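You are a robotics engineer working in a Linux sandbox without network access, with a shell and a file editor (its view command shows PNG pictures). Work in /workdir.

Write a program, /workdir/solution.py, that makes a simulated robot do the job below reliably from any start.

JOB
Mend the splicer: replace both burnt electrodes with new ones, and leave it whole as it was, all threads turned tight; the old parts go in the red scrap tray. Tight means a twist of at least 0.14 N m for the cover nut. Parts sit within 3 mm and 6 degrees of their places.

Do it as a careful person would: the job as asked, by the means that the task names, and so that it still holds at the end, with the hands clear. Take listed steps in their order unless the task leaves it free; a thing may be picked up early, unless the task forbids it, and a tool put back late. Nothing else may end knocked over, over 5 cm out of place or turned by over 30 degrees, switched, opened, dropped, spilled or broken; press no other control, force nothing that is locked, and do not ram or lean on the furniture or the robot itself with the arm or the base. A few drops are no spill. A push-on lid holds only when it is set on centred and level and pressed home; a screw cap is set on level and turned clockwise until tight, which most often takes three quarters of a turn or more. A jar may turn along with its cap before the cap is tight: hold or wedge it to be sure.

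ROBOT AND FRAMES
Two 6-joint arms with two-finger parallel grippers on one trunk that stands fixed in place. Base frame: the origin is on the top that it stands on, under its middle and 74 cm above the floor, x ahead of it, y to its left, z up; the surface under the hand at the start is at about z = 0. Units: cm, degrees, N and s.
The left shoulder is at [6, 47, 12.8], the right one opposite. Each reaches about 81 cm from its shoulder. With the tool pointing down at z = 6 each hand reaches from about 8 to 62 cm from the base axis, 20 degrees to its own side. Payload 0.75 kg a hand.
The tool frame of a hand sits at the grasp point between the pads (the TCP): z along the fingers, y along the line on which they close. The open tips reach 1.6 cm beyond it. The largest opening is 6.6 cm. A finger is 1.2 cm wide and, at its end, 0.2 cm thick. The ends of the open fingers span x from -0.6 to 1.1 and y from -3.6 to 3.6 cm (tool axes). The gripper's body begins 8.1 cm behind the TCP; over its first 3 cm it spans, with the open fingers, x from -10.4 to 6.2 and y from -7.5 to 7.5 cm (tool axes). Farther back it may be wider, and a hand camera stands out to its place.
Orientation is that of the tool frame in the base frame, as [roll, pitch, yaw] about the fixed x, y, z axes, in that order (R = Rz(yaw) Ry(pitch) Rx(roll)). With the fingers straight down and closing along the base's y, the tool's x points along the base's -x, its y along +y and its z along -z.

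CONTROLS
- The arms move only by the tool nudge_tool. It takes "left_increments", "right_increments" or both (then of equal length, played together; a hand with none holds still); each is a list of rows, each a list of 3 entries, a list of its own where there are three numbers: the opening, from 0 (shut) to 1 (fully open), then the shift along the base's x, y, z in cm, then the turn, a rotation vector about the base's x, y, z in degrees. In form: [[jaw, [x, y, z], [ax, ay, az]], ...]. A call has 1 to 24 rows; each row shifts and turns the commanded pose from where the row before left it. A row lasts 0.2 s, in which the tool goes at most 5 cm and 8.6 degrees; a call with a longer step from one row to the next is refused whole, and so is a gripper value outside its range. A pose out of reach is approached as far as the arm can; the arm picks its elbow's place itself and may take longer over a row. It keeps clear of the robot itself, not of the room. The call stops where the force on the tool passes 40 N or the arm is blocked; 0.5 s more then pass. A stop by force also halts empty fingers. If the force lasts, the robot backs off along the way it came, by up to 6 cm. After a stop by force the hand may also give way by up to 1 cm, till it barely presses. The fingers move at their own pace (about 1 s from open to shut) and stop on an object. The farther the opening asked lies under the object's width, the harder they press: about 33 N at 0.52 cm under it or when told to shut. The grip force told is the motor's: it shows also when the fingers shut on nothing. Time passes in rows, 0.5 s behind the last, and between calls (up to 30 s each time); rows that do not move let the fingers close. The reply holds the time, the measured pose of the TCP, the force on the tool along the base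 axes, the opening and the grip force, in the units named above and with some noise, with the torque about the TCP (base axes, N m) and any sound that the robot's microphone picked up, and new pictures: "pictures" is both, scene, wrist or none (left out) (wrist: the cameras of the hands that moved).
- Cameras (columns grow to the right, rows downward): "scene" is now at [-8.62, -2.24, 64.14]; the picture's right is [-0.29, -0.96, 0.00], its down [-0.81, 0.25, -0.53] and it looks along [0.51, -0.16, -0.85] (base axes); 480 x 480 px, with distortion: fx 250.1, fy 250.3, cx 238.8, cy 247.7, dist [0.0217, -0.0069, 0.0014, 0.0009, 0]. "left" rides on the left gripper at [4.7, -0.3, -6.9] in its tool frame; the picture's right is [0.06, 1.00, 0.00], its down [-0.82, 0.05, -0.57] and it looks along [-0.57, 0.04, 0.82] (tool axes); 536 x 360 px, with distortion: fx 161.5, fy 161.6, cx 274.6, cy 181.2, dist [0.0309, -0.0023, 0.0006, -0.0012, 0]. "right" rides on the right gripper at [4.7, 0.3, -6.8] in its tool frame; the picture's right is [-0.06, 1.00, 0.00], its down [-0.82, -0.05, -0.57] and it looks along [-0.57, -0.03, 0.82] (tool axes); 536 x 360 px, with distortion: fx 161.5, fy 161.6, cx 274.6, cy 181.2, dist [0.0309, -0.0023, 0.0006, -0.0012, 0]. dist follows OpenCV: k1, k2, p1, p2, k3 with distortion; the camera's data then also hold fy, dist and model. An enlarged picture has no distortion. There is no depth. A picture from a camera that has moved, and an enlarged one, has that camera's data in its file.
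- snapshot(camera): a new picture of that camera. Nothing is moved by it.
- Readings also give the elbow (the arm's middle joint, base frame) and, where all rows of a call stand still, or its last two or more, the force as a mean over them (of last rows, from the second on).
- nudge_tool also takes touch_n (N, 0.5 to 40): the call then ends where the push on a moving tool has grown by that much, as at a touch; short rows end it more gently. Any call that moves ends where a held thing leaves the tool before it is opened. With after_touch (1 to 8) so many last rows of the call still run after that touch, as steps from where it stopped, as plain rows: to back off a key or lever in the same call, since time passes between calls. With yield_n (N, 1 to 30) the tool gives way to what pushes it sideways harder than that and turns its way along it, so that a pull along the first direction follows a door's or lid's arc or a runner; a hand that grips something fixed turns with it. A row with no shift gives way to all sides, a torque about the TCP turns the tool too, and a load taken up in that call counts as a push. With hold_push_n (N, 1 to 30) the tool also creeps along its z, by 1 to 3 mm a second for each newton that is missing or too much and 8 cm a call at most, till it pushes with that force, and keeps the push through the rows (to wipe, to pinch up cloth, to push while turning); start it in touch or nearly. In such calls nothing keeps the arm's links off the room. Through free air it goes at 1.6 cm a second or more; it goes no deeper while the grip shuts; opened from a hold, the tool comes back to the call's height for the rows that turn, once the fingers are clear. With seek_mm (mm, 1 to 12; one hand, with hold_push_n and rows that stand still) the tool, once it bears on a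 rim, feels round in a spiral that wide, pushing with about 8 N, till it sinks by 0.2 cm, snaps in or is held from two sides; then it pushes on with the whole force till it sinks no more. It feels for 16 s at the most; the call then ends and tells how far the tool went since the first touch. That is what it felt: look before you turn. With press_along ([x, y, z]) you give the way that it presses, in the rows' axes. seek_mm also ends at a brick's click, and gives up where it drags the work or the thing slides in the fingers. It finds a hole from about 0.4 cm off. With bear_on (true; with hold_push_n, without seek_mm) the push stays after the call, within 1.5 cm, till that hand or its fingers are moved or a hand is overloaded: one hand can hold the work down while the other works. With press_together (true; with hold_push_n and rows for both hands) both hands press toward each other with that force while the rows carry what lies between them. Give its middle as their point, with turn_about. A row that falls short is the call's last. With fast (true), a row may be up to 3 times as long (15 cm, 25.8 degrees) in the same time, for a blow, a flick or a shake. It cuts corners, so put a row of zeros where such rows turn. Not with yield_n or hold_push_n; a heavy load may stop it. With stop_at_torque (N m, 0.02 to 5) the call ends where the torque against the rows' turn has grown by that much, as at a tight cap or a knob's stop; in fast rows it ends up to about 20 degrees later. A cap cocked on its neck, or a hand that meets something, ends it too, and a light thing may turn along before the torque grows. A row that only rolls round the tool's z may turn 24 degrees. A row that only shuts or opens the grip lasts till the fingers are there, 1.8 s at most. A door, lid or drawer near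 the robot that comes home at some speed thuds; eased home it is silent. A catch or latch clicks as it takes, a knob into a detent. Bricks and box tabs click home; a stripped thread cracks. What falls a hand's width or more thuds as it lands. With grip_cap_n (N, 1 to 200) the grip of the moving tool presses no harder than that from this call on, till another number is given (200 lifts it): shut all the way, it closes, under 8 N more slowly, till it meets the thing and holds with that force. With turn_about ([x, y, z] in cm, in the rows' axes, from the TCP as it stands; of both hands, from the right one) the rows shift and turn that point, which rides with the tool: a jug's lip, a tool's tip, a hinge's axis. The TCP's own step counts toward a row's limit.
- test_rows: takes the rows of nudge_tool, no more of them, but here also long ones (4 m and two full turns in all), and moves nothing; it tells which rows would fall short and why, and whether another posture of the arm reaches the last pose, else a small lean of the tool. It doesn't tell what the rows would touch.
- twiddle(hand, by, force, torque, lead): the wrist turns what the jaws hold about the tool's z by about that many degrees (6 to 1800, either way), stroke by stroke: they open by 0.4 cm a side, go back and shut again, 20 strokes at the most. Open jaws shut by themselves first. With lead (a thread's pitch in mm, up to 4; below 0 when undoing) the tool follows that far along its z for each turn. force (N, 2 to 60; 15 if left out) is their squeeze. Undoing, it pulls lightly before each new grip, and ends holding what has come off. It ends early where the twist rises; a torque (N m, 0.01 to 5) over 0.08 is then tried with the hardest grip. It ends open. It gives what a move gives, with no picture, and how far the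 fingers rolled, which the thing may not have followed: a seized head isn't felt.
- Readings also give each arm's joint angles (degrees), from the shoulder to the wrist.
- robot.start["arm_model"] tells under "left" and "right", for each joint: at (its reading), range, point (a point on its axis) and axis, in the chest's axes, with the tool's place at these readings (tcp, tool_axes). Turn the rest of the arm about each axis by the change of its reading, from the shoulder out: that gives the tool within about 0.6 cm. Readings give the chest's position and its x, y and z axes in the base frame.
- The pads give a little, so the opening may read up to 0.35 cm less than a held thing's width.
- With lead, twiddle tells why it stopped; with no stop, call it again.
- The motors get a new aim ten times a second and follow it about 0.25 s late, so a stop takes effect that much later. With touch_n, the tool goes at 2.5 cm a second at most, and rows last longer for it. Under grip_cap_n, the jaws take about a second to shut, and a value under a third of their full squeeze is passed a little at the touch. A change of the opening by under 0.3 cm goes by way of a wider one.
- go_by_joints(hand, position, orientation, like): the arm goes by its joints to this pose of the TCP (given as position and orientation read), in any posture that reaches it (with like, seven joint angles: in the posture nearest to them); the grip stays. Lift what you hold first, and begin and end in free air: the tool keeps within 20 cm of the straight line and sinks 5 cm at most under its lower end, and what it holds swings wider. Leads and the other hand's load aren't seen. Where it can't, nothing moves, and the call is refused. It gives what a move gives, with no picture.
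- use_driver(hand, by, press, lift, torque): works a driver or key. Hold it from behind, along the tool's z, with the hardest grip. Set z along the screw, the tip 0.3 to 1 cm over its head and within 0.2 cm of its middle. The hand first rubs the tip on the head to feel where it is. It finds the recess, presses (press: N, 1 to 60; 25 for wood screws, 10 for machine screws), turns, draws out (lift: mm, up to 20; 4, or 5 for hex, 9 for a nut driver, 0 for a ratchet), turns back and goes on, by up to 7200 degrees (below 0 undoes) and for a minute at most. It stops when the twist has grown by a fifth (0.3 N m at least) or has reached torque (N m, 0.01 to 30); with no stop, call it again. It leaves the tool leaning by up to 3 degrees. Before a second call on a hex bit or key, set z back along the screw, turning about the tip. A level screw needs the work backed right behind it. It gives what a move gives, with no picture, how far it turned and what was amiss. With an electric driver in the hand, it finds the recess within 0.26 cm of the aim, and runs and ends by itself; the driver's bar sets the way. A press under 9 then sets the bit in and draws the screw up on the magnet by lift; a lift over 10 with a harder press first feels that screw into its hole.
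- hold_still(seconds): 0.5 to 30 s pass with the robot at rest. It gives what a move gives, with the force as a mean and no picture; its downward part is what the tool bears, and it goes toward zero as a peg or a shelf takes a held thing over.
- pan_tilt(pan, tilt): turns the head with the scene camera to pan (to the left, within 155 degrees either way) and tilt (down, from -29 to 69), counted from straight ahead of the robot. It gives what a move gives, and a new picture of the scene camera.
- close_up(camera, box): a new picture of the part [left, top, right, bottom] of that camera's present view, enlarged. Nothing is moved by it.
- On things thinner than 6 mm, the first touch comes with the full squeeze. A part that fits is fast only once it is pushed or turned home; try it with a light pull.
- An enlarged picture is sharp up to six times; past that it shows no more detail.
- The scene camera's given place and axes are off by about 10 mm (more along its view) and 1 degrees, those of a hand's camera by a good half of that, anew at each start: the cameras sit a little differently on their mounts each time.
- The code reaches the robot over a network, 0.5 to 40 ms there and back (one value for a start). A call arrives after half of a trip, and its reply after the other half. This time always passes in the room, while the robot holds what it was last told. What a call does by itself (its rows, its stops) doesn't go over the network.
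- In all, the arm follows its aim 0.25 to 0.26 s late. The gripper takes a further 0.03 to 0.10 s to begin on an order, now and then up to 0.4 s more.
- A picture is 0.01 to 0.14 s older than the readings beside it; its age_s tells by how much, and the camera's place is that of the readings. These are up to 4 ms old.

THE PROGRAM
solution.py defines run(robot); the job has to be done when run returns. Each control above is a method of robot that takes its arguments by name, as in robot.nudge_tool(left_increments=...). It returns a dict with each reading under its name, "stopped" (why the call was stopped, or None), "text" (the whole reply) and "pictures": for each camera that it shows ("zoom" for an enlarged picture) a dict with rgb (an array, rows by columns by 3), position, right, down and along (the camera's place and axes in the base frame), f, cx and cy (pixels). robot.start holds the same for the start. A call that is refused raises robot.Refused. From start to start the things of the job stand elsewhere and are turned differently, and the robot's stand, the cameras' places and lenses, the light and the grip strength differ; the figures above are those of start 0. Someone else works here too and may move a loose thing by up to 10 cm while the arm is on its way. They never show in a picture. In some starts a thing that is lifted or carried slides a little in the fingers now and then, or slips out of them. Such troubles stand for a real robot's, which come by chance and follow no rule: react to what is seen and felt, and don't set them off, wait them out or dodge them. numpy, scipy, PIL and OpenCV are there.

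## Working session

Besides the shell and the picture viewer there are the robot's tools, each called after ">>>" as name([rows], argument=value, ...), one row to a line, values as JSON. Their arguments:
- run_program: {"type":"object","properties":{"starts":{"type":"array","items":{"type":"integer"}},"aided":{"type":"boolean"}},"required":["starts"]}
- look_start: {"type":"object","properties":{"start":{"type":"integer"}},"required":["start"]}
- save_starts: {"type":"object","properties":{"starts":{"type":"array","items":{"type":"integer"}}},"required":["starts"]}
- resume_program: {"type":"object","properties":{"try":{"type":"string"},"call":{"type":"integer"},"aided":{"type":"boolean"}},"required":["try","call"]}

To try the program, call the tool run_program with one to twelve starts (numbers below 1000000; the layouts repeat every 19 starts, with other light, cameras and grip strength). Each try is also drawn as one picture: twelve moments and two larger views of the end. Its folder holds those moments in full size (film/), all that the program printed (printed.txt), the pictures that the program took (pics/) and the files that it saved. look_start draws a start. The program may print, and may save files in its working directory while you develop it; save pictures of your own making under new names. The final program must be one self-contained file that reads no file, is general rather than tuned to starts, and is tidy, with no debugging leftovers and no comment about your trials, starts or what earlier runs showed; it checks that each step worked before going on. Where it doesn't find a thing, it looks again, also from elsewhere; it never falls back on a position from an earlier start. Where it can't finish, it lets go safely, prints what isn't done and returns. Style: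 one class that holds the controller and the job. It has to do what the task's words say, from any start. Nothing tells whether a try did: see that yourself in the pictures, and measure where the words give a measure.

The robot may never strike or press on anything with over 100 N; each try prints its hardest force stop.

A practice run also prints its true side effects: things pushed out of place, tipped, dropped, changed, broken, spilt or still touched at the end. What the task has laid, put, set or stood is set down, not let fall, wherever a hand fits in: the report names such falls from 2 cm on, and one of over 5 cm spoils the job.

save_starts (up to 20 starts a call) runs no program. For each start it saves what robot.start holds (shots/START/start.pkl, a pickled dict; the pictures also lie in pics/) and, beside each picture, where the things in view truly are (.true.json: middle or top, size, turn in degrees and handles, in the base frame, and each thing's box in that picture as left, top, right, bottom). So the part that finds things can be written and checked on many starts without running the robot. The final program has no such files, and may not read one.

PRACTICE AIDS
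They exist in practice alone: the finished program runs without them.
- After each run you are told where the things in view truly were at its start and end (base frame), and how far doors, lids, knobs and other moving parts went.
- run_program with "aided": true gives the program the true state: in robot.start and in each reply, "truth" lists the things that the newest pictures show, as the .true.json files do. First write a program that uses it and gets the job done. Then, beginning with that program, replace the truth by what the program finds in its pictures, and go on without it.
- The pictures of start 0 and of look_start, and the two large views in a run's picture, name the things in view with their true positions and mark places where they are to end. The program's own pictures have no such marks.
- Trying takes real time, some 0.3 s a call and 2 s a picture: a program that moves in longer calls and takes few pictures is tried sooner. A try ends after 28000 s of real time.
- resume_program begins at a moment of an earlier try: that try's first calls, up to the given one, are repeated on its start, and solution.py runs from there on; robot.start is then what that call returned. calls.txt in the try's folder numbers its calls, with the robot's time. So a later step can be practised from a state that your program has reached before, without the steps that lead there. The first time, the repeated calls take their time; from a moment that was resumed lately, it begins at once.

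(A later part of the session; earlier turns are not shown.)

>>> run_program(starts=[93,94,95,96,97,98,99,100,101,102,103,104])

```text
start 93: the program ran to its end; ended at 1372 s after 981 calls; force stops 0; side effects: none; picture: runs/049_start93/film.png
truly, at the start (base frame, cm): splicer body middle [16.8, -2.6, 6.3], turned 106.0 degrees; new electrode middle [17.2, 29.9, 0.6], turned 63.0 degrees; new electrode middle [12.1, 27.4, 0.6], turned 163.0 degrees; wind hood middle [16.7, -2.6, 12.9], turned 106.0 degrees; red scrap tray top [6.6, 16.1, 0.4], turned -115.0 degrees; electrode holder middle [19.0, 18.5, 0.5], turned 90.0 degrees; red scrap tray middle [6.6, 16.1, 1.3], turned -115.0 degrees
truly, at the end (base frame, cm): splicer body middle [16.8, -2.7, 6.3], turned 106.0 degrees; wind hood middle [16.7, -2.7, 12.9], turned 106.0 degrees; burnt electrode middle [4.4, 13.0, 1.0], turned -144.0 degrees; burnt electrode middle [8.7, 18.8, 1.0], turned -84.0 degrees; red scrap tray top [6.6, 16.0, 0.4], turned -115.0 degrees
The first cover nut is tight at 0.23 N m.
The second cover nut is tight at 0.24 N m.

start 94: the program ran to its end; ended at 1527 s after 1109 calls; force stops 0; side effects: none; picture: runs/049_start94/film.png
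truly, at the start (base frame, cm): splicer body middle [15.8, -7.4, 6.3], turned -65.0 degrees; new electrode middle [3.3, -33.1, 0.6], turned 0.0 degrees; new electrode middle [6.7, 7.3, 0.6], turned 63.0 degrees; wind hood middle [15.9, -7.4, 12.9], turned -65.0 degrees; red scrap tray top [19.5, -27.0, 0.4], turned -90.0 degrees; red scrap tray middle [19.5, -27.0, 1.3], turned -90.0 degrees; leaflet middle [48.6, -8.6, 13.3], turned -82.0 degrees; electrode holder middle [6.0, -23.5, 0.5], turned -90.0 degrees
truly, at the end (base frame, cm): splicer body middle [15.8, -7.5, 6.3], turned -66.0 degrees; wind hood middle [15.9, -7.4, 12.9], turned -66.0 degrees; burnt electrode middle [21.4, -24.5, 1.0], turned -149.0 degrees; burnt electrode middle [18.7, -27.7, 1.0], turned 60.0 degrees; red scrap tray top [19.5, -26.9, 0.4], turned -90.0 degrees; red scrap tray middle [19.5, -26.9, 1.3], turned -90.0 degrees
The first cover nut is tight at 0.20 N m.
The second cover nut is tight at 0.18 N m.

start 95: the program ran to its end; ended at 1506 s after 1084 calls; force stops 0; side effects: none; picture: runs/049_start95/film.png
truly, at the start (base frame, cm): splicer body middle [18.7, 2.2, 6.3], turned -89.0 degrees; new electrode middle [11.6, -15.7, 0.6], turned -150.0 degrees; new electrode middle [24.8, -9.0, 0.6], turned -50.0 degrees; wind hood middle [18.8, 2.2, 12.9], turned -89.0 degrees; red scrap tray top [19.5, -27.0, 0.4], turned -90.0 degrees; leaflet middle [39.8, -12.6, 13.3], turned -91.0 degrees; red scrap tray middle [19.5, -27.0, 1.3], turned -90.0 degrees; electrode holder middle [6.0, -23.5, 0.5], turned -90.0 degrees
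truly, at the end (base frame, cm): splicer body middle [18.7, 2.2, 6.3], turned -89.0 degrees; new electrode middle [16.9, 2.2, 10.6], turned -89.0 degrees; wind hood middle [18.8, 2.2, 12.9], turned -90.0 degrees; burnt electrode middle [19.2, -30.5, 1.0], turned -119.0 degrees; burnt electrode middle [18.9, -26.6, 1.0], turned 60.0 degrees; red scrap tray top [19.5, -26.9, 0.4], turned -90.0 degrees; red scrap tray middle [19.5, -26.9, 1.3], turned -90.0 degrees; leaflet middle [39.8, -12.6, 13.3], turned -91.0 degrees
The first cover nut is tight at 0.21 N m.
The second cover nut is tight at 0.20 N m.

start 96: the program ran to its end; ended at 1508 s after 1079 calls; force stops 0; side effects: none; picture: runs/049_start96/film.png
truly, at the start (base frame, cm): splicer body middle [19.3, -7.7, 6.3], turned -99.0 degrees; new electrode middle [8.0, -19.5, 0.6], turned -98.0 degrees; new electrode middle [2.2, -11.0, 0.6], turned 139.0 degrees; wind hood middle [19.4, -7.7, 12.9], turned -99.0 degrees; red scrap tray top [18.5, -27.0, 0.4], turned -76.0 degrees; red scrap tray middle [18.5, -27.0, 1.3], turned -76.0 degrees; electrode holder middle [6.0, -28.5, 0.5], turned -90.0 degrees
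truly, at the end (base frame, cm): splicer body middle [19.3, -7.7, 6.3], turned -99.0 degrees; wind hood middle [19.4, -7.7, 12.9], turned -99.0 degrees; burnt electrode middle [17.1, -23.9, 1.0], turned 104.0 degrees; burnt electrode middle [20.1, -28.5, 1.0], turned 44.0 degrees; red scrap tray top [18.5, -26.9, 0.4], turned -76.0 degrees; red scrap tray middle [18.5, -26.9, 1.3], turned -76.0 degrees
The first cover nut is tight at 0.21 N m.
The second cover nut is tight at 0.20 N m.

start 97: the program ran to its end; ended at 1796 s after 1384 calls; force stops 0; side effects: none; picture: runs/049_start97/film.png
truly, at the start (base frame, cm): splicer body middle [15.5, -3.4, 6.3], turned -88.0 degrees; new electrode middle [8.1, -21.6, 1.2], turned 24.0 degrees; new electrode middle [6.9, -35.0, 0.6], turned 37.0 degrees; wind hood middle [15.6, -3.4, 12.9], turned -88.0 degrees; red scrap tray top [19.5, -27.0, 0.4], turned -90.0 degrees; red scrap tray middle [19.5, -27.0, 1.3], turned -90.0 degrees; leaflet middle [44.7, -5.6, 13.3], turned -84.0 degrees; electrode holder middle [5.5, -23.2, 0.5], turned -57.0 degrees
truly, at the end (base frame, cm): splicer body middle [15.5, -3.5, 6.3], turned -88.0 degrees; wind hood middle [15.6, -3.5, 12.9], turned -88.0 degrees; burnt electrode middle [19.1, -30.4, 1.0], turned -120.0 degrees; burnt electrode middle [18.6, -26.4, 1.0], turned 60.0 degrees; red scrap tray top [19.5, -26.9, 0.4], turned -90.0 degrees; red scrap tray middle [19.5, -26.9, 1.3], turned -90.0 degrees
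The first cover nut is tight at 0.22 N m.
The second cover nut is tight at 0.18 N m.

start 98: the program ran to its end; ended at 1610 s after 1128 calls; force stops 0; side effects: none; picture: runs/049_start98/film.png
truly, at the start (base frame, cm): splicer body middle [15.3, -5.4, 6.3], turned 83.0 degrees; new electrode middle [27.2, 27.4, 0.6], turned 71.0 degrees; new electrode middle [6.9, 8.1, 1.2], turned 104.0 degrees; wind hood middle [15.2, -5.4, 12.9], turned 83.0 degrees; red scrap tray top [5.5, 22.0, 0.4], turned 90.0 degrees; electrode holder middle [10.8, 8.8, 0.5], turned 87.0 degrees; red scrap tray middle [5.5, 22.0, 1.3], turned 90.0 degrees
truly, at the end (base frame, cm): splicer body middle [15.4, -5.5, 6.3], turned 82.0 degrees; new electrode middle [13.5, -5.3, 10.6], turned -76.0 degrees; wind hood middle [15.3, -5.5, 12.9], turned 82.0 degrees; burnt electrode middle [4.6, 18.9, 1.0], turned 90.0 degrees; burnt electrode middle [5.1, 24.7, 1.0], turned -91.0 degrees; red scrap tray top [5.5, 21.9, 0.4], turned 90.0 degrees
The first cover nut is tight at 0.21 N m.
The second cover nut is tight at 0.21 N m.

start 99: the program ran to its end; ended at 1553 s after 1103 calls; force stops 0; side effects: none; picture: runs/049_start99/film.png
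truly, at the start (base frame, cm): splicer body middle [16.2, 5.2, 6.3], turned -75.0 degrees; new electrode middle [-2.0, -34.3, 0.6], turned 149.0 degrees; new electrode middle [-7.2, -25.6, 0.6], turned 25.0 degrees; wind hood middle [16.3, 5.3, 12.9], turned -75.0 degrees; red scrap tray top [15.5, -18.3, 0.4], turned 62.0 degrees; leaflet middle [40.3, 0.1, 13.3], turned -94.0 degrees; red scrap tray middle [15.5, -18.3, 1.3], turned 62.0 degrees; electrode holder middle [1.0, -23.5, 0.5], turned -90.0 degrees
truly, at the end (base frame, cm): splicer body middle [16.2, 5.4, 6.3], turned -74.0 degrees; wind hood middle [16.3, 5.4, 12.9], turned -74.0 degrees; burnt electrode middle [17.7, -16.1, 1.0], turned -119.0 degrees; burnt electrode middle [14.0, -20.2, 1.0], turned -90.0 degrees; red scrap tray top [15.5, -18.3, 0.4], turned 61.0 degrees
The first cover nut is tight at 0.18 N m.
The second cover nut is tight at 0.21 N m.

start 100: the program ran to its end; ended at 1802 s after 1386 calls; force stops 0; side effects: none; picture: runs/049_start100/film.png
truly, at the start (base frame, cm): splicer body middle [17.4, 3.2, 6.3], turned -34.0 degrees; new electrode middle [8.6, -35.0, 0.6], turned 145.0 degrees; new electrode middle [-1.8, -35.9, 0.6], turned 145.0 degrees; wind hood middle [17.5, 3.2, 12.9], turned -34.0 degrees; red scrap tray top [20.0, -19.0, 0.4], turned 3.0 degrees; leaflet middle [41.4, -14.1, 13.3], turned -90.0 degrees; red scrap tray middle [20.0, -19.0, 1.3], turned 3.0 degrees; electrode holder middle [6.0, -23.5, 0.5], turned -90.0 degrees
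truly, at the end (base frame, cm): splicer body middle [17.5, 3.2, 6.3], turned -34.0 degrees; wind hood middle [17.5, 3.3, 12.9], turned -34.0 degrees; burnt electrode middle [23.7, -19.6, 1.0], turned -147.0 degrees; burnt electrode middle [17.0, -19.9, 1.0], turned -177.0 degrees; red scrap tray top [20.0, -19.0, 0.4], turned 3.0 degrees; leaflet middle [41.4, -14.1, 13.3], turned -90.0 degrees
The first cover nut is tight at 0.17 N m.
The second cover nut is tight at 0.20 N m.

start 101: the program ran to its end; ended at 1381 s after 958 calls; force stops 0; side effects: none; picture: runs/049_start101/film.png
truly, at the start (base frame, cm): splicer body middle [16.7, -5.4, 6.3], turned -101.0 degrees; new electrode middle [-2.5, -30.0, 0.6], turned -141.0 degrees; new electrode middle [11.6, -21.4, 0.6], turned -16.0 degrees; wind hood middle [16.8, -5.4, 12.9], turned -101.0 degrees; red scrap tray top [19.5, -27.0, 0.4], turned -90.0 degrees; red scrap tray middle [19.5, -27.0, 1.3], turned -90.0 degrees; leaflet middle [43.7, -0.7, 13.3], turned -90.0 degrees; electrode holder middle [6.0, -23.5, 0.5], turned -90.0 degrees
truly, at the end (base frame, cm): splicer body middle [16.7, -5.5, 6.3], turned -101.0 degrees; wind hood middle [16.8, -5.6, 12.9], turned -101.0 degrees; burnt electrode middle [20.9, -24.9, 1.0], turned 180.0 degrees; burnt electrode middle [18.6, -28.0, 1.0], turned 61.0 degrees; red scrap tray top [19.5, -27.0, 0.4], turned -90.0 degrees; red scrap tray middle [19.5, -27.0, 1.3], turned -90.0 degrees
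The first cover nut is tight at 0.18 N m.
The second cover nut is tight at 0.20 N m.

start 102: the program ran to its end; ended at 1417 s after 1008 calls; force stops 0; side effects: none; picture: runs/049_start102/film.png
truly, at the start (base frame, cm): splicer body middle [19.3, -8.9, 6.3], turned -107.0 degrees; new electrode middle [-0.5, -35.5, 0.6], turned 75.0 degrees; new electrode middle [1.4, -23.5, 0.6], turned 175.0 degrees; wind hood middle [19.4, -9.0, 12.9], turned -107.0 degrees; red scrap tray top [19.5, -32.0, 0.4], turned -90.0 degrees; red scrap tray middle [19.5, -32.0, 1.3], turned -90.0 degrees; leaflet middle [47.2, -11.9, 13.3], turned -94.0 degrees; electrode holder middle [6.0, -28.5, 0.5], turned -90.0 degrees
truly, at the end (base frame, cm): splicer body middle [19.2, -9.0, 6.3], turned -107.0 degrees; wind hood middle [19.3, -9.1, 12.9], turned -107.0 degrees; burnt electrode middle [19.3, -28.1, 1.0], turned -57.0 degrees; burnt electrode middle [20.5, -32.4, 1.0], turned 29.0 degrees; red scrap tray top [19.6, -31.9, 0.4], turned -90.0 degrees; red scrap tray middle [19.6, -31.9, 1.3], turned -90.0 degrees; leaflet middle [47.2, -11.9, 13.3], turned -94.0 degrees
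The first cover nut is tight at 0.21 N m.
The second cover nut is tight at 0.20 N m.

start 103: the program ran to its end; ended at 1567 s after 1153 calls; force stops 0; side effects: none; picture: runs/049_start103/film.png
truly, at the start (base frame, cm): splicer body middle [16.4, 4.7, 6.3], turned -81.0 degrees; new electrode middle [7.5, -10.9, 0.6], turned 175.0 degrees; new electrode middle [7.5, -31.8, 0.6], turned 51.0 degrees; wind hood middle [16.5, 4.7, 12.9], turned -81.0 degrees; red scrap tray top [19.5, -27.0, 0.4], turned -90.0 degrees; leaflet middle [41.8, -15.6, 13.3], turned -86.0 degrees; red scrap tray middle [19.5, -27.0, 1.3], turned -90.0 degrees; electrode holder middle [6.0, -23.5, 0.5], turned -90.0 degrees
truly, at the end (base frame, cm): splicer body middle [16.4, 4.7, 6.3], turned -81.0 degrees; wind hood middle [16.5, 4.7, 12.9], turned -81.0 degrees; burnt electrode middle [21.4, -24.6, 1.0], turned -150.0 degrees; burnt electrode middle [20.4, -27.8, 1.0], turned 59.0 degrees; red scrap tray top [19.5, -26.9, 0.4], turned -90.0 degrees; red scrap tray middle [19.5, -26.9, 1.3], turned -90.0 degrees; leaflet middle [41.8, -15.6, 13.3], turned -86.0 degrees
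The first cover nut is tight at 0.20 N m.
The second cover nut is tight at 0.21 N m.

start 104: the program ran to its end; ended at 1459 s after 1028 calls; force stops 0; side effects: none; picture: runs/049_start104/film.png
truly, at the start (base frame, cm): splicer body middle [17.5, -4.4, 6.3], turned -58.0 degrees; new electrode middle [4.2, -31.1, 0.6], turned -97.0 degrees; new electrode middle [-1.5, -22.6, 0.6], turned 115.0 degrees; wind hood middle [17.5, -4.3, 12.9], turned -58.0 degrees; red scrap tray top [19.0, -22.1, 0.4], turned 167.0 degrees; leaflet middle [46.7, -10.6, 13.3], turned -83.0 degrees; red scrap tray middle [19.0, -22.1, 1.3], turned 167.0 degrees; electrode holder middle [6.0, -23.5, 0.5], turned -90.0 degrees
truly, at the end (base frame, cm): splicer body middle [17.4, -4.4, 6.3], turned -58.0 degrees; wind hood middle [17.5, -4.3, 12.9], turned -58.0 degrees; burnt electrode middle [16.4, -23.0, 1.0], turned 107.0 degrees; burnt electrode middle [22.0, -23.2, 1.0], turned -14.0 degrees; red scrap tray top [19.0, -22.1, 0.4], turned 167.0 degrees; red scrap tray middle [19.0, -22.1, 1.3], turned 167.0 degrees
The first cover nut is tight at 0.20 N m.
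The second cover nut is tight at 0.21 N m.
```

```bash
cd /workdir && ls runs | tail -30 && cat runs/049_start98/printed.txt | tail -30 && wc -l runs/049_start*/calls.txt && diff solution.py final_v6.py && echo same
```

```text
046_start88
046_start89
046_start90
046_start91
046_start92
047_start82
048_start70
048_start71
048_start72
048_start73
048_start74
048_start75
048_start76
048_start77
048_start78
048_start79
048_start80
048_start88
049_start100
049_start101
049_start102
049_start103
049_start104
049_start93
049_start94
049_start95
049_start96
049_start97
049_start98
049_start99
The first cover nut is tight at 0.21 N m.
The second cover nut is tight at 0.21 N m.
  1386 runs/049_start100/calls.txt
   958 runs/049_start101/calls.txt
  1008 runs/049_start102/calls.txt
  1153 runs/049_start103/calls.txt
  1028 runs/049_start104/calls.txt
   981 runs/049_start93/calls.txt
  1109 runs/049_start94/calls.txt
  1084 runs/049_start95/calls.txt
  1079 runs/049_start96/calls.txt
  1384 runs/049_start97/calls.txt
  1128 runs/049_start98/calls.txt
  1103 runs/049_start99/calls.txt
 13401 total
same
```

View /workdir/runs/049_start98/film.png

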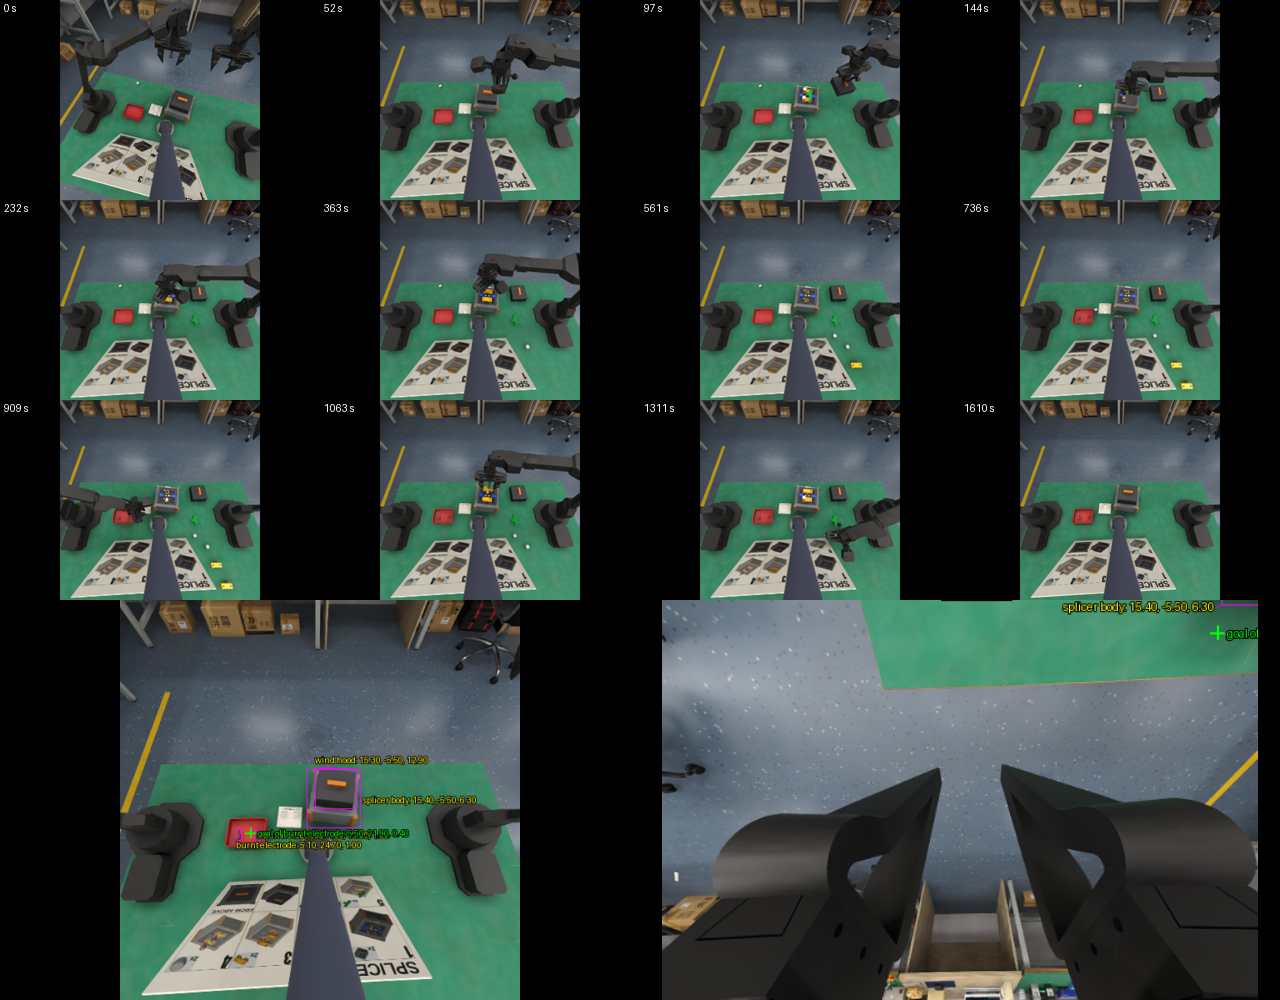

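```bash
cd /workdir && ls runs/049_start98 | head; ls runs/049_start98/pics | wc -l; ls runs/049_start98/film; sed -n 1,420p src/b_things.py
```

```text
calls.txt
film
film.png
pics
printed.txt
solution.py
390
00_0s.png
01_52s.png
02_97s.png
03_144s.png
04_232s.png
05_363s.png
06_561s.png
07_736s.png
08_909s.png
09_1063s.png
10_1311s.png
11_1610s.png
# ---------------------------------------------------------------- the things

MAT, GREY, DARK, PLATE, BLACK = (65, 160, 115), (160, 163, 165), (62, 62, 64), (88, 88, 88), (30, 32, 30)
BLUE, BRASS, GREEN, ORANGE, RED = (55, 90, 210), (235, 190, 50), (20, 160, 50), (235, 140, 55), (200, 45, 45)
WHITE, CREAM, STEEL, BROWN, SOOT = (245, 245, 240), (190, 190, 180), (185, 185, 185), (170, 105, 70), (50, 35, 30)
DECK_HEIGHT = 10.0
THREAD_PITCH, THREAD_LENGTH = 0.1, 0.5
DOWN = np.diag([-1.0, 1.0, -1.0])
TIPS = np.array([0.3, 0.0, 1.6])
LEANS = (-42, 35)


def tips(x, y, z, yaw, lean=0.0):
    """The tool's pose with the middle between its finger tips at this place; it leans about its closing line."""
    return at(x, y, z, yaw) @ pose(R=about(1, np.radians(lean)) @ DOWN) @ pose(-TIPS)


def fingers(width):
    """Both fingers in the tool's frame, each as its end and its root."""
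    end = np.array([(0.8, 0, 1.6), (0.8, 0.153, 1.6), (-0.2, 0, 1.6), (-0.2, 0.153, 1.6)])
    root = np.array([(1.75, 0.508, -3.4), (1.75, 2.43, -3.4), (-2.03, 0.508, -3.4), (-2.03, 2.43, -3.4)])
    cut = end + 0.4 * (root - end)
    return [solid((corners + [0, width / 2, 0]) * [1, side, 1], BLACK, weight)
            for side in (-1, 1) for corners, weight in ((np.r_[end, cut], 1), (np.r_[cut, root], 0))]


def thing(name, model, colour, size, patch, turns, bulk=None, **more):
    """A thing whose pose T is given in the frame of what it is on (None for the table).

    It is found by a patch of this colour and size, and looks the same when turned by turns degrees. The hand keeps
    clear of its bulk. Its rests are the ways in which it can lie, the upright one first.
    """
    corners = np.vstack([s.points for s in model])
    bulk = bulk or [solid(corners)]
    return NS(name=name, model=model, bulk=bulk, corners=corners, turns=turns, T=None, on=None,
              radius=max(np.hypot(*s.points[:, :2].T).max() for s in bulk),
              cue=NS(colour=colour, size=size, patch=np.array(patch, float)),
              **{'rests': [np.eye(3)], 'seat': None, 'lying': model, **more})


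def where(item):
    """The pose of a thing or a hand in the base frame; the table's frame is the base frame."""
    return np.eye(4) if item is None else where(item.on) @ item.T


def looks(item, T):
    """The solids that a picture shows of a thing at this pose."""
    return item.lying if abs(T[2, 2]) < 0.7 else item.model


def foot(item, T):
    """The place under a thing's patch, if the thing stands at this pose."""
    return apply(T, item.cue.patch * [1, 1, 0])


def make_splicer():
    """The body, with its origin in the middle of the deck, the guide pins at -x and the studs at +x."""
    model = [box(7, 7, (-DECK_HEIGHT, 0), GREY, 0), box(4.9, 4.5, (0, 0.02), PLATE)]
    for s in (-1, 1):
        model += [box((s * 2.27, s * 4.6), 0.9, (0, 0.8), BLUE), box((s * 0.4, s * 1.7), 0.42, (0, 0.55), WHITE),
                  box((s * 5.25, s * 5.6), 5.2, (0, 0.47), DARK), box(5.6, (s * 4.85, s * 5.2), (0, 0.47), DARK),
                  lathe(1.8, s * 2.7, [(0.3, 0), (0.3, 2.0), (0.2, 2.22)], STEEL, 0),
                  lathe(-1.8, s * 2.7, [(0.25, 0), (0.25, 2.4), (0.15, 2.6)], STEEL, 0)]
        for a in (-1, 1):
            model += [box((a * 0.7, a * 0.9), (s * 1.6, s * 3.8), (0, 0.3), BRASS),
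                      box(0.9, (s * 2.7 + a * 0.9, s * 2.7 + a * 1.1), (0, 0.3), BRASS),
                      lathe(s * 6.6, a * 6.6, [(0.85, -DECK_HEIGHT), (0.85, -0.6)], ORANGE, 0)]
    bulk = [box(7.5, 7.5, (-DECK_HEIGHT, 0.8)), box(2.1, 3, (0, 2.6))]
    return thing('splicer', model, BLUE, 11.0, (0, 0, 0.8), 180, bulk)


def make_tray():
    rim = [(a * x, b * y) for a in (-1, 1) for b in (-1, 1) for x, y in ((6, 3.6), (5.74, 4.24), (5.1, 4.5))]
    model = [solid([(x, y, z) for x, y in rim for z in (0, 2.2)], RED)]
    walls = [box(*sides, (0, 2.4)) for s in (-1, 1) for sides in (((s * 5.4, s * 9), 8), (9, (s * 3.9, s * 8)))]
    return thing('scrap tray', model, RED, 10.0, (0, 0, 1.5), 180, [box(6, 4.5, (0, 2.6))], floor=0.4, walls=walls)


def make_holder():
    return thing('electrode holder', [box(4, 3.6, (0, 0.6), CREAM)], WHITE, 7.5, (0, 0, 0.6), 180, floor=0.6)


def make_leaflet():
    """A leaning board on two props and a foot."""
    board = [(x, y + thick, z) for x in (-21, 21) for y, z in ((-9.65, 0), (3.6, 26.5)) for thick in (0, 0.3)]
    props = [(x, y, z) for x in (-12.7, 12.7) for y, z in ((-9.3, 0), (9.0, 0), (2.5, 23.0))]
    model = [solid(board, WHITE), solid(props, WHITE), box(21, 9.65, (0, 0.3), WHITE)]
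    return thing('leaflet', model, WHITE, 30.0, (0, 0, 13), 360, model)


def make_foot(arm):
    """An arm's foot plate, and two blocks in place of what hides its rear and outer edges."""
    out = np.sign(arm.shoulder[1])
    plate = placed([lathe(0, 0, [(11.4, 0), (11.4, 0.6)], DARK)], at(yaw=22.5))
    screens = [box((-20, 0), 6.5, (0, 6), DARK, 0), box(12, (2 * out, 14 * out), (0, 6), DARK, 0)]
    return placed(plate + screens, at(*arm.shoulder[:2]))


def make_stand(arms):
    """The mast of the robot's head, and the foot plates of that and of the arms."""
    root = lathe(0, 0, [(3.6, 0), (3.6, 0.01)]).points
    return [solid(np.vstack([root, root + [-24, 0, 55]])), lathe(0, 0, [(5.8, 0), (5.8, 2.5)]),
            *(make_foot(arm)[0] for arm in arms)]


def grasp(T, width, opening, held=None, cost=0.0, slack=0.2):
    """The tool's pose in a part's frame: T as the fingers come with this opening, and held once they have shut on
    this width, give or take the slack. The surest grasps cost nothing."""
    return NS(T=T, held=T if held is None else held, width=width, opening=opening, cost=cost, slack=slack)


def part(name, model, colour, size, patch, turns, seat, entry, grasps, holds, tipped, squeeze=200, **more):
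    """A part of the splicer. Its seat is given in the splicer's frame; it meets its guides when it is entry above
    that. Holds are the places where the fingers can take it however it lies, each as a point, the axis along which
    they close and the width. Tipped lists the axes and angles by which it may have fallen over."""
    return thing(name, model, colour, size, patch, turns, seat=seat, entry=entry, grasps=grasps, holds=holds,
                 rests=[np.eye(3)] + [about(axis, np.radians(by)) for axis, by in tipped], squeeze=squeeze, **more)


def make_hood():
    model = [box(5.2, 4.8, (0, 4.5), (85, 85, 85), 0.5), box(2.52, 0.7, (4.5, 5.75), ORANGE)]
    return part('wind hood', model, ORANGE, 2.6, (0, 0, 5.75), 180, at(), 0.6,
                [grasp(tips(0, 0, 4.68, yaw), 1.4, 3.4) for yaw in (0, 180)], [((0, 0, 5.0), 1, 1.4)], [], bulk=model)


def make_bridge():
    model = [box((-2.5, -1.1), 3.6, (0, 0.95), GREEN), box((-1.1, 0.58), 0.7, (0.2, 0.95), GREEN)]
    return part('mirror bridge', model, GREEN, 3.0, (-1.4, 0, 0.95), 360, at(z=1.7), 0.9,
                [grasp(tips(-0.96, 0, 0.18, yaw), 3.08, 4.2) for yaw in (90, -90)],
                [((-0.96, 0, 0.45), 0, 3.08), ((-0.3, 0, 0.55), 1, 1.4), ((-1.1, 0, 0.47), 2, 0.95)],
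                [(1, 180), (1, -90)])


def make_nut(name, side):
    """A knurled head on a neck. It mirrors the room, so that it is bright only where it faces up; when it lies on its
    side, its flat faces show the mat."""
    model = [lathe(0, 0, [(r, low), (r, high)], (level,) * 3, weight, 16, 0.3) for r, low, high, level, weight in (
        (1.07, 1.78, 1.8, 200, 1.0), (1.07, 0.8, 1.78, 199, 0.3), (0.75, 0, 0.8, 230, 0.3))]
    lying = [lathe(0, 0, [(r, low), (r, high)], colour, 1.0, 16, shade) for r, low, high, colour, shade in (
        (1.07, 0.8, 1.78, STEEL, 0.5), (0.45, 0.3, 0.78, STEEL, 0.5), (0.75, 0.02, 0.28, STEEL, 0.5),
        (1.02, 0.78, 1.8, MAT, 0.9), (0.7, 0, 0.3, MAT, 0.9))]
    grasps = [grasp(at(yaw=yaw) @ tips(-TIPS[0], 0, 0.72, 0), 2.13, 3.3) for yaw in range(0, 360, 90)]
    return part(name, model, WHITE, 2.0, (0, 0, 1.8), 0, at(1.8, side * 2.7, 1.7), 0.55, grasps,
                [((0, 0, 1.2), 1, 2.13), ((0, 0, 0.9), 2, 1.8)], [(1, 180), (1, 90), (1, -67), (1, -90)],
                bulk=[lathe(0, 0, [(1.15, 0), (1.15, 1.8)])], lying=lying)


def make_cover(name, side):
    model = [box((s * 0.97, s * 2.68), 1.1, (0, 1.7), BRASS) for s in (-1, 1)] + [box(0.97, 1.1, (1.3, 1.7), BRASS)]
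    holds = [((x, 0, 0.85), *across) for x in (-1.8, 1.8) for across in ((1, 2.2), (2, 1.7))]
    holds.append(((0, 0, 0.85), 0, 5.31))
    return part(name, model, BRASS, 3.2, (0, 0, 1.7), 180, at(0, side * 2.7, 0, 90 - 90 * side), 2.6,
                [grasp(tips(0, 0, 0.4, yaw), 5.31, 6.6) for yaw in (90, -90)], holds, [(0, 90), (0, 180), (0, -90)])


def make_electrode(name, side, block, needle):
    """A block with a needle toward its -y. In the splicer the fingers can only take it lengthwise, above the needle."""
    point = [(r * np.cos(a), y, 0.62 + r * np.sin(a))
             for a in np.arange(6) * np.pi / 3 for r, y in ((0.09, -0.8), (0.09, -2.05), (0.04, -2.4))]
    model = [box(0.6, 0.8, (0, 1.2), block), solid(point, needle)]
    grasps = [grasp(tips(0, 0, 0.85, yaw, lean), 1.6, 2.3, cost=(lean / 11) ** 2)
              for yaw in (0, 180) for lean in (0, -25, 25, -40)]
    return part(name, model, block, 1.5, (0, 0, 1.2), 360, at(0, side * 2.7, 0, 90 - 90 * side), 0.6, grasps,
                [((0, 0, 0.6), axis, width) for axis, width in enumerate((1.2, 1.6, 1.2))], [(0, -90)], 20,
                bulk=model)


def fits_in(item, held):
    """Whether a part that is held so can go into the splicer: that takes one of its usual grasps."""
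    return any(angle(usual.T[:3, 2], held[:3, 2]) < 6 and (angle(usual.T[:3, 1], held[:3, 1]) < 8 or not item.turns)
               for usual in item.grasps)


def standing(item, R):
    """The pose in which a thing, turned by R, stands on the ground at the origin."""
    return pose((0, 0, -(item.corners @ R[2]).min()), R)


def grounded(item, T, eye):
    """A pose slid along the line of sight from the eye, till the thing stands upright on the table."""
    sight, stance = T[:3, 3] - eye, standing(item, levelled(T)[:3, :3])
    return pose(eye + sight * (stance[2, 3] - eye[2]) / sight[2], stance[:3, :3])


def steadied(item, T):
    """A pose with its slight tilt taken out, if it is that near to one of the thing's rests."""
    up = min((rest[2] for rest in item.rests), key=lambda up: angle(up, T[2, :3]))
    if angle(up, T[2, :3]) > 5:
        return T
    return pose(T[:3, 3], turn(np.cross(T[:3, :3] @ up, [0, 0, 1])) @ T[:3, :3])


def upright(T):
    return angle(T[:3, 2], (0, 0, 1)) < 6


def stances(item, held):
    """The poses in which a hand that holds a part so can set it down, each with a cost that grows with how far from
    upright the part comes to rest, and with how far it must tip to get there. The last resort is just as it hangs."""
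    yield 60, standing(item, DOWN @ held[:3, :3].T)
    for rest in item.rests:
        across, closing, along = (rest @ held[:3, :3])[2]
        lean = np.degrees(np.arctan2(across, -along))
        excess = lean - np.clip(lean, *LEANS)
        if abs(closing) < 0.4 and abs(excess) < 25:
            R = rest @ turn(-np.radians(excess) * held[:3, 1])
            yield angle(rest[2], (0, 0, 1)) / 4 + abs(excess) / 8, standing(item, R)


def makeshifts(item, around):
    """Grasps for a loose part, however it lies. They keep the fingers clear of the part itself and of the ground; among
    solids around it they may graze something, as a last resort. A small block may be taken askew, since it turns into
    line as the fingers shut."""
    T, found, aligns = where(item), [], item.radius < 2.5 and item.turns
    own, ground = placed(item.model, T), apply(T, item.corners)[:, 2].min() if not around else 0.0
    points = wireframe(own + around, 0.3)
    points = points[np.linalg.norm(points - T[:3, 3], axis=1) < item.radius + 5]
    for middle, axis, width in item.holds:
        if abs(T[2, axis]) > 0.5:
            continue
        down = T[2, axis] * T[:3, axis] - [0, 0, 1]
        down /= np.linalg.norm(down)
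        for askew, clear in product((0, -15, 15, -30, 30) if aligns else (0,), (0.8, 1.5)):
            opening = min(width + clear + abs(askew) / 30, FULL_OPENING)
            jaws = fingers(opening) + fingers(width + 0.5)
            jaw_points = wireframe(jaws, 0.5)
            for closing, lean, depth in product((T[:3, axis], -T[:3, axis]), (LEANS[0], -24, -12, 0, 12, 24, LEANS[1]),
                                                (0.3, 0.0, -0.3)):
                R = np.c_[np.cross(closing, down), closing, down] @ about(1, np.radians(lean))
                held, come = (pose(apply(T, middle) + depth * down, turn(np.radians(by) * down) @ R) @ pose(-TIPS)
                              for by in (0, askew))
                ends = apply(come, jaw_points)
                room = min(distance(apply(inv(come), points), jaws[:4] if askew else jaws).min(),
                           distance(np.vstack([ends, apply(come, HAND)]), around).min(), ends[:, 2].min() - ground)
                if room > (-0.25 if around else 0.08):
                    cost = 1 + abs(askew) / 8 + abs(lean) / 12 + 3 * (0.3 - depth) + 15 * max(0.4 - room, 0)
                    found.append(grasp(inv(T) @ come, width, opening, inv(T) @ held, cost + 20 * (room < 0.08), 0.55))
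    return found
```

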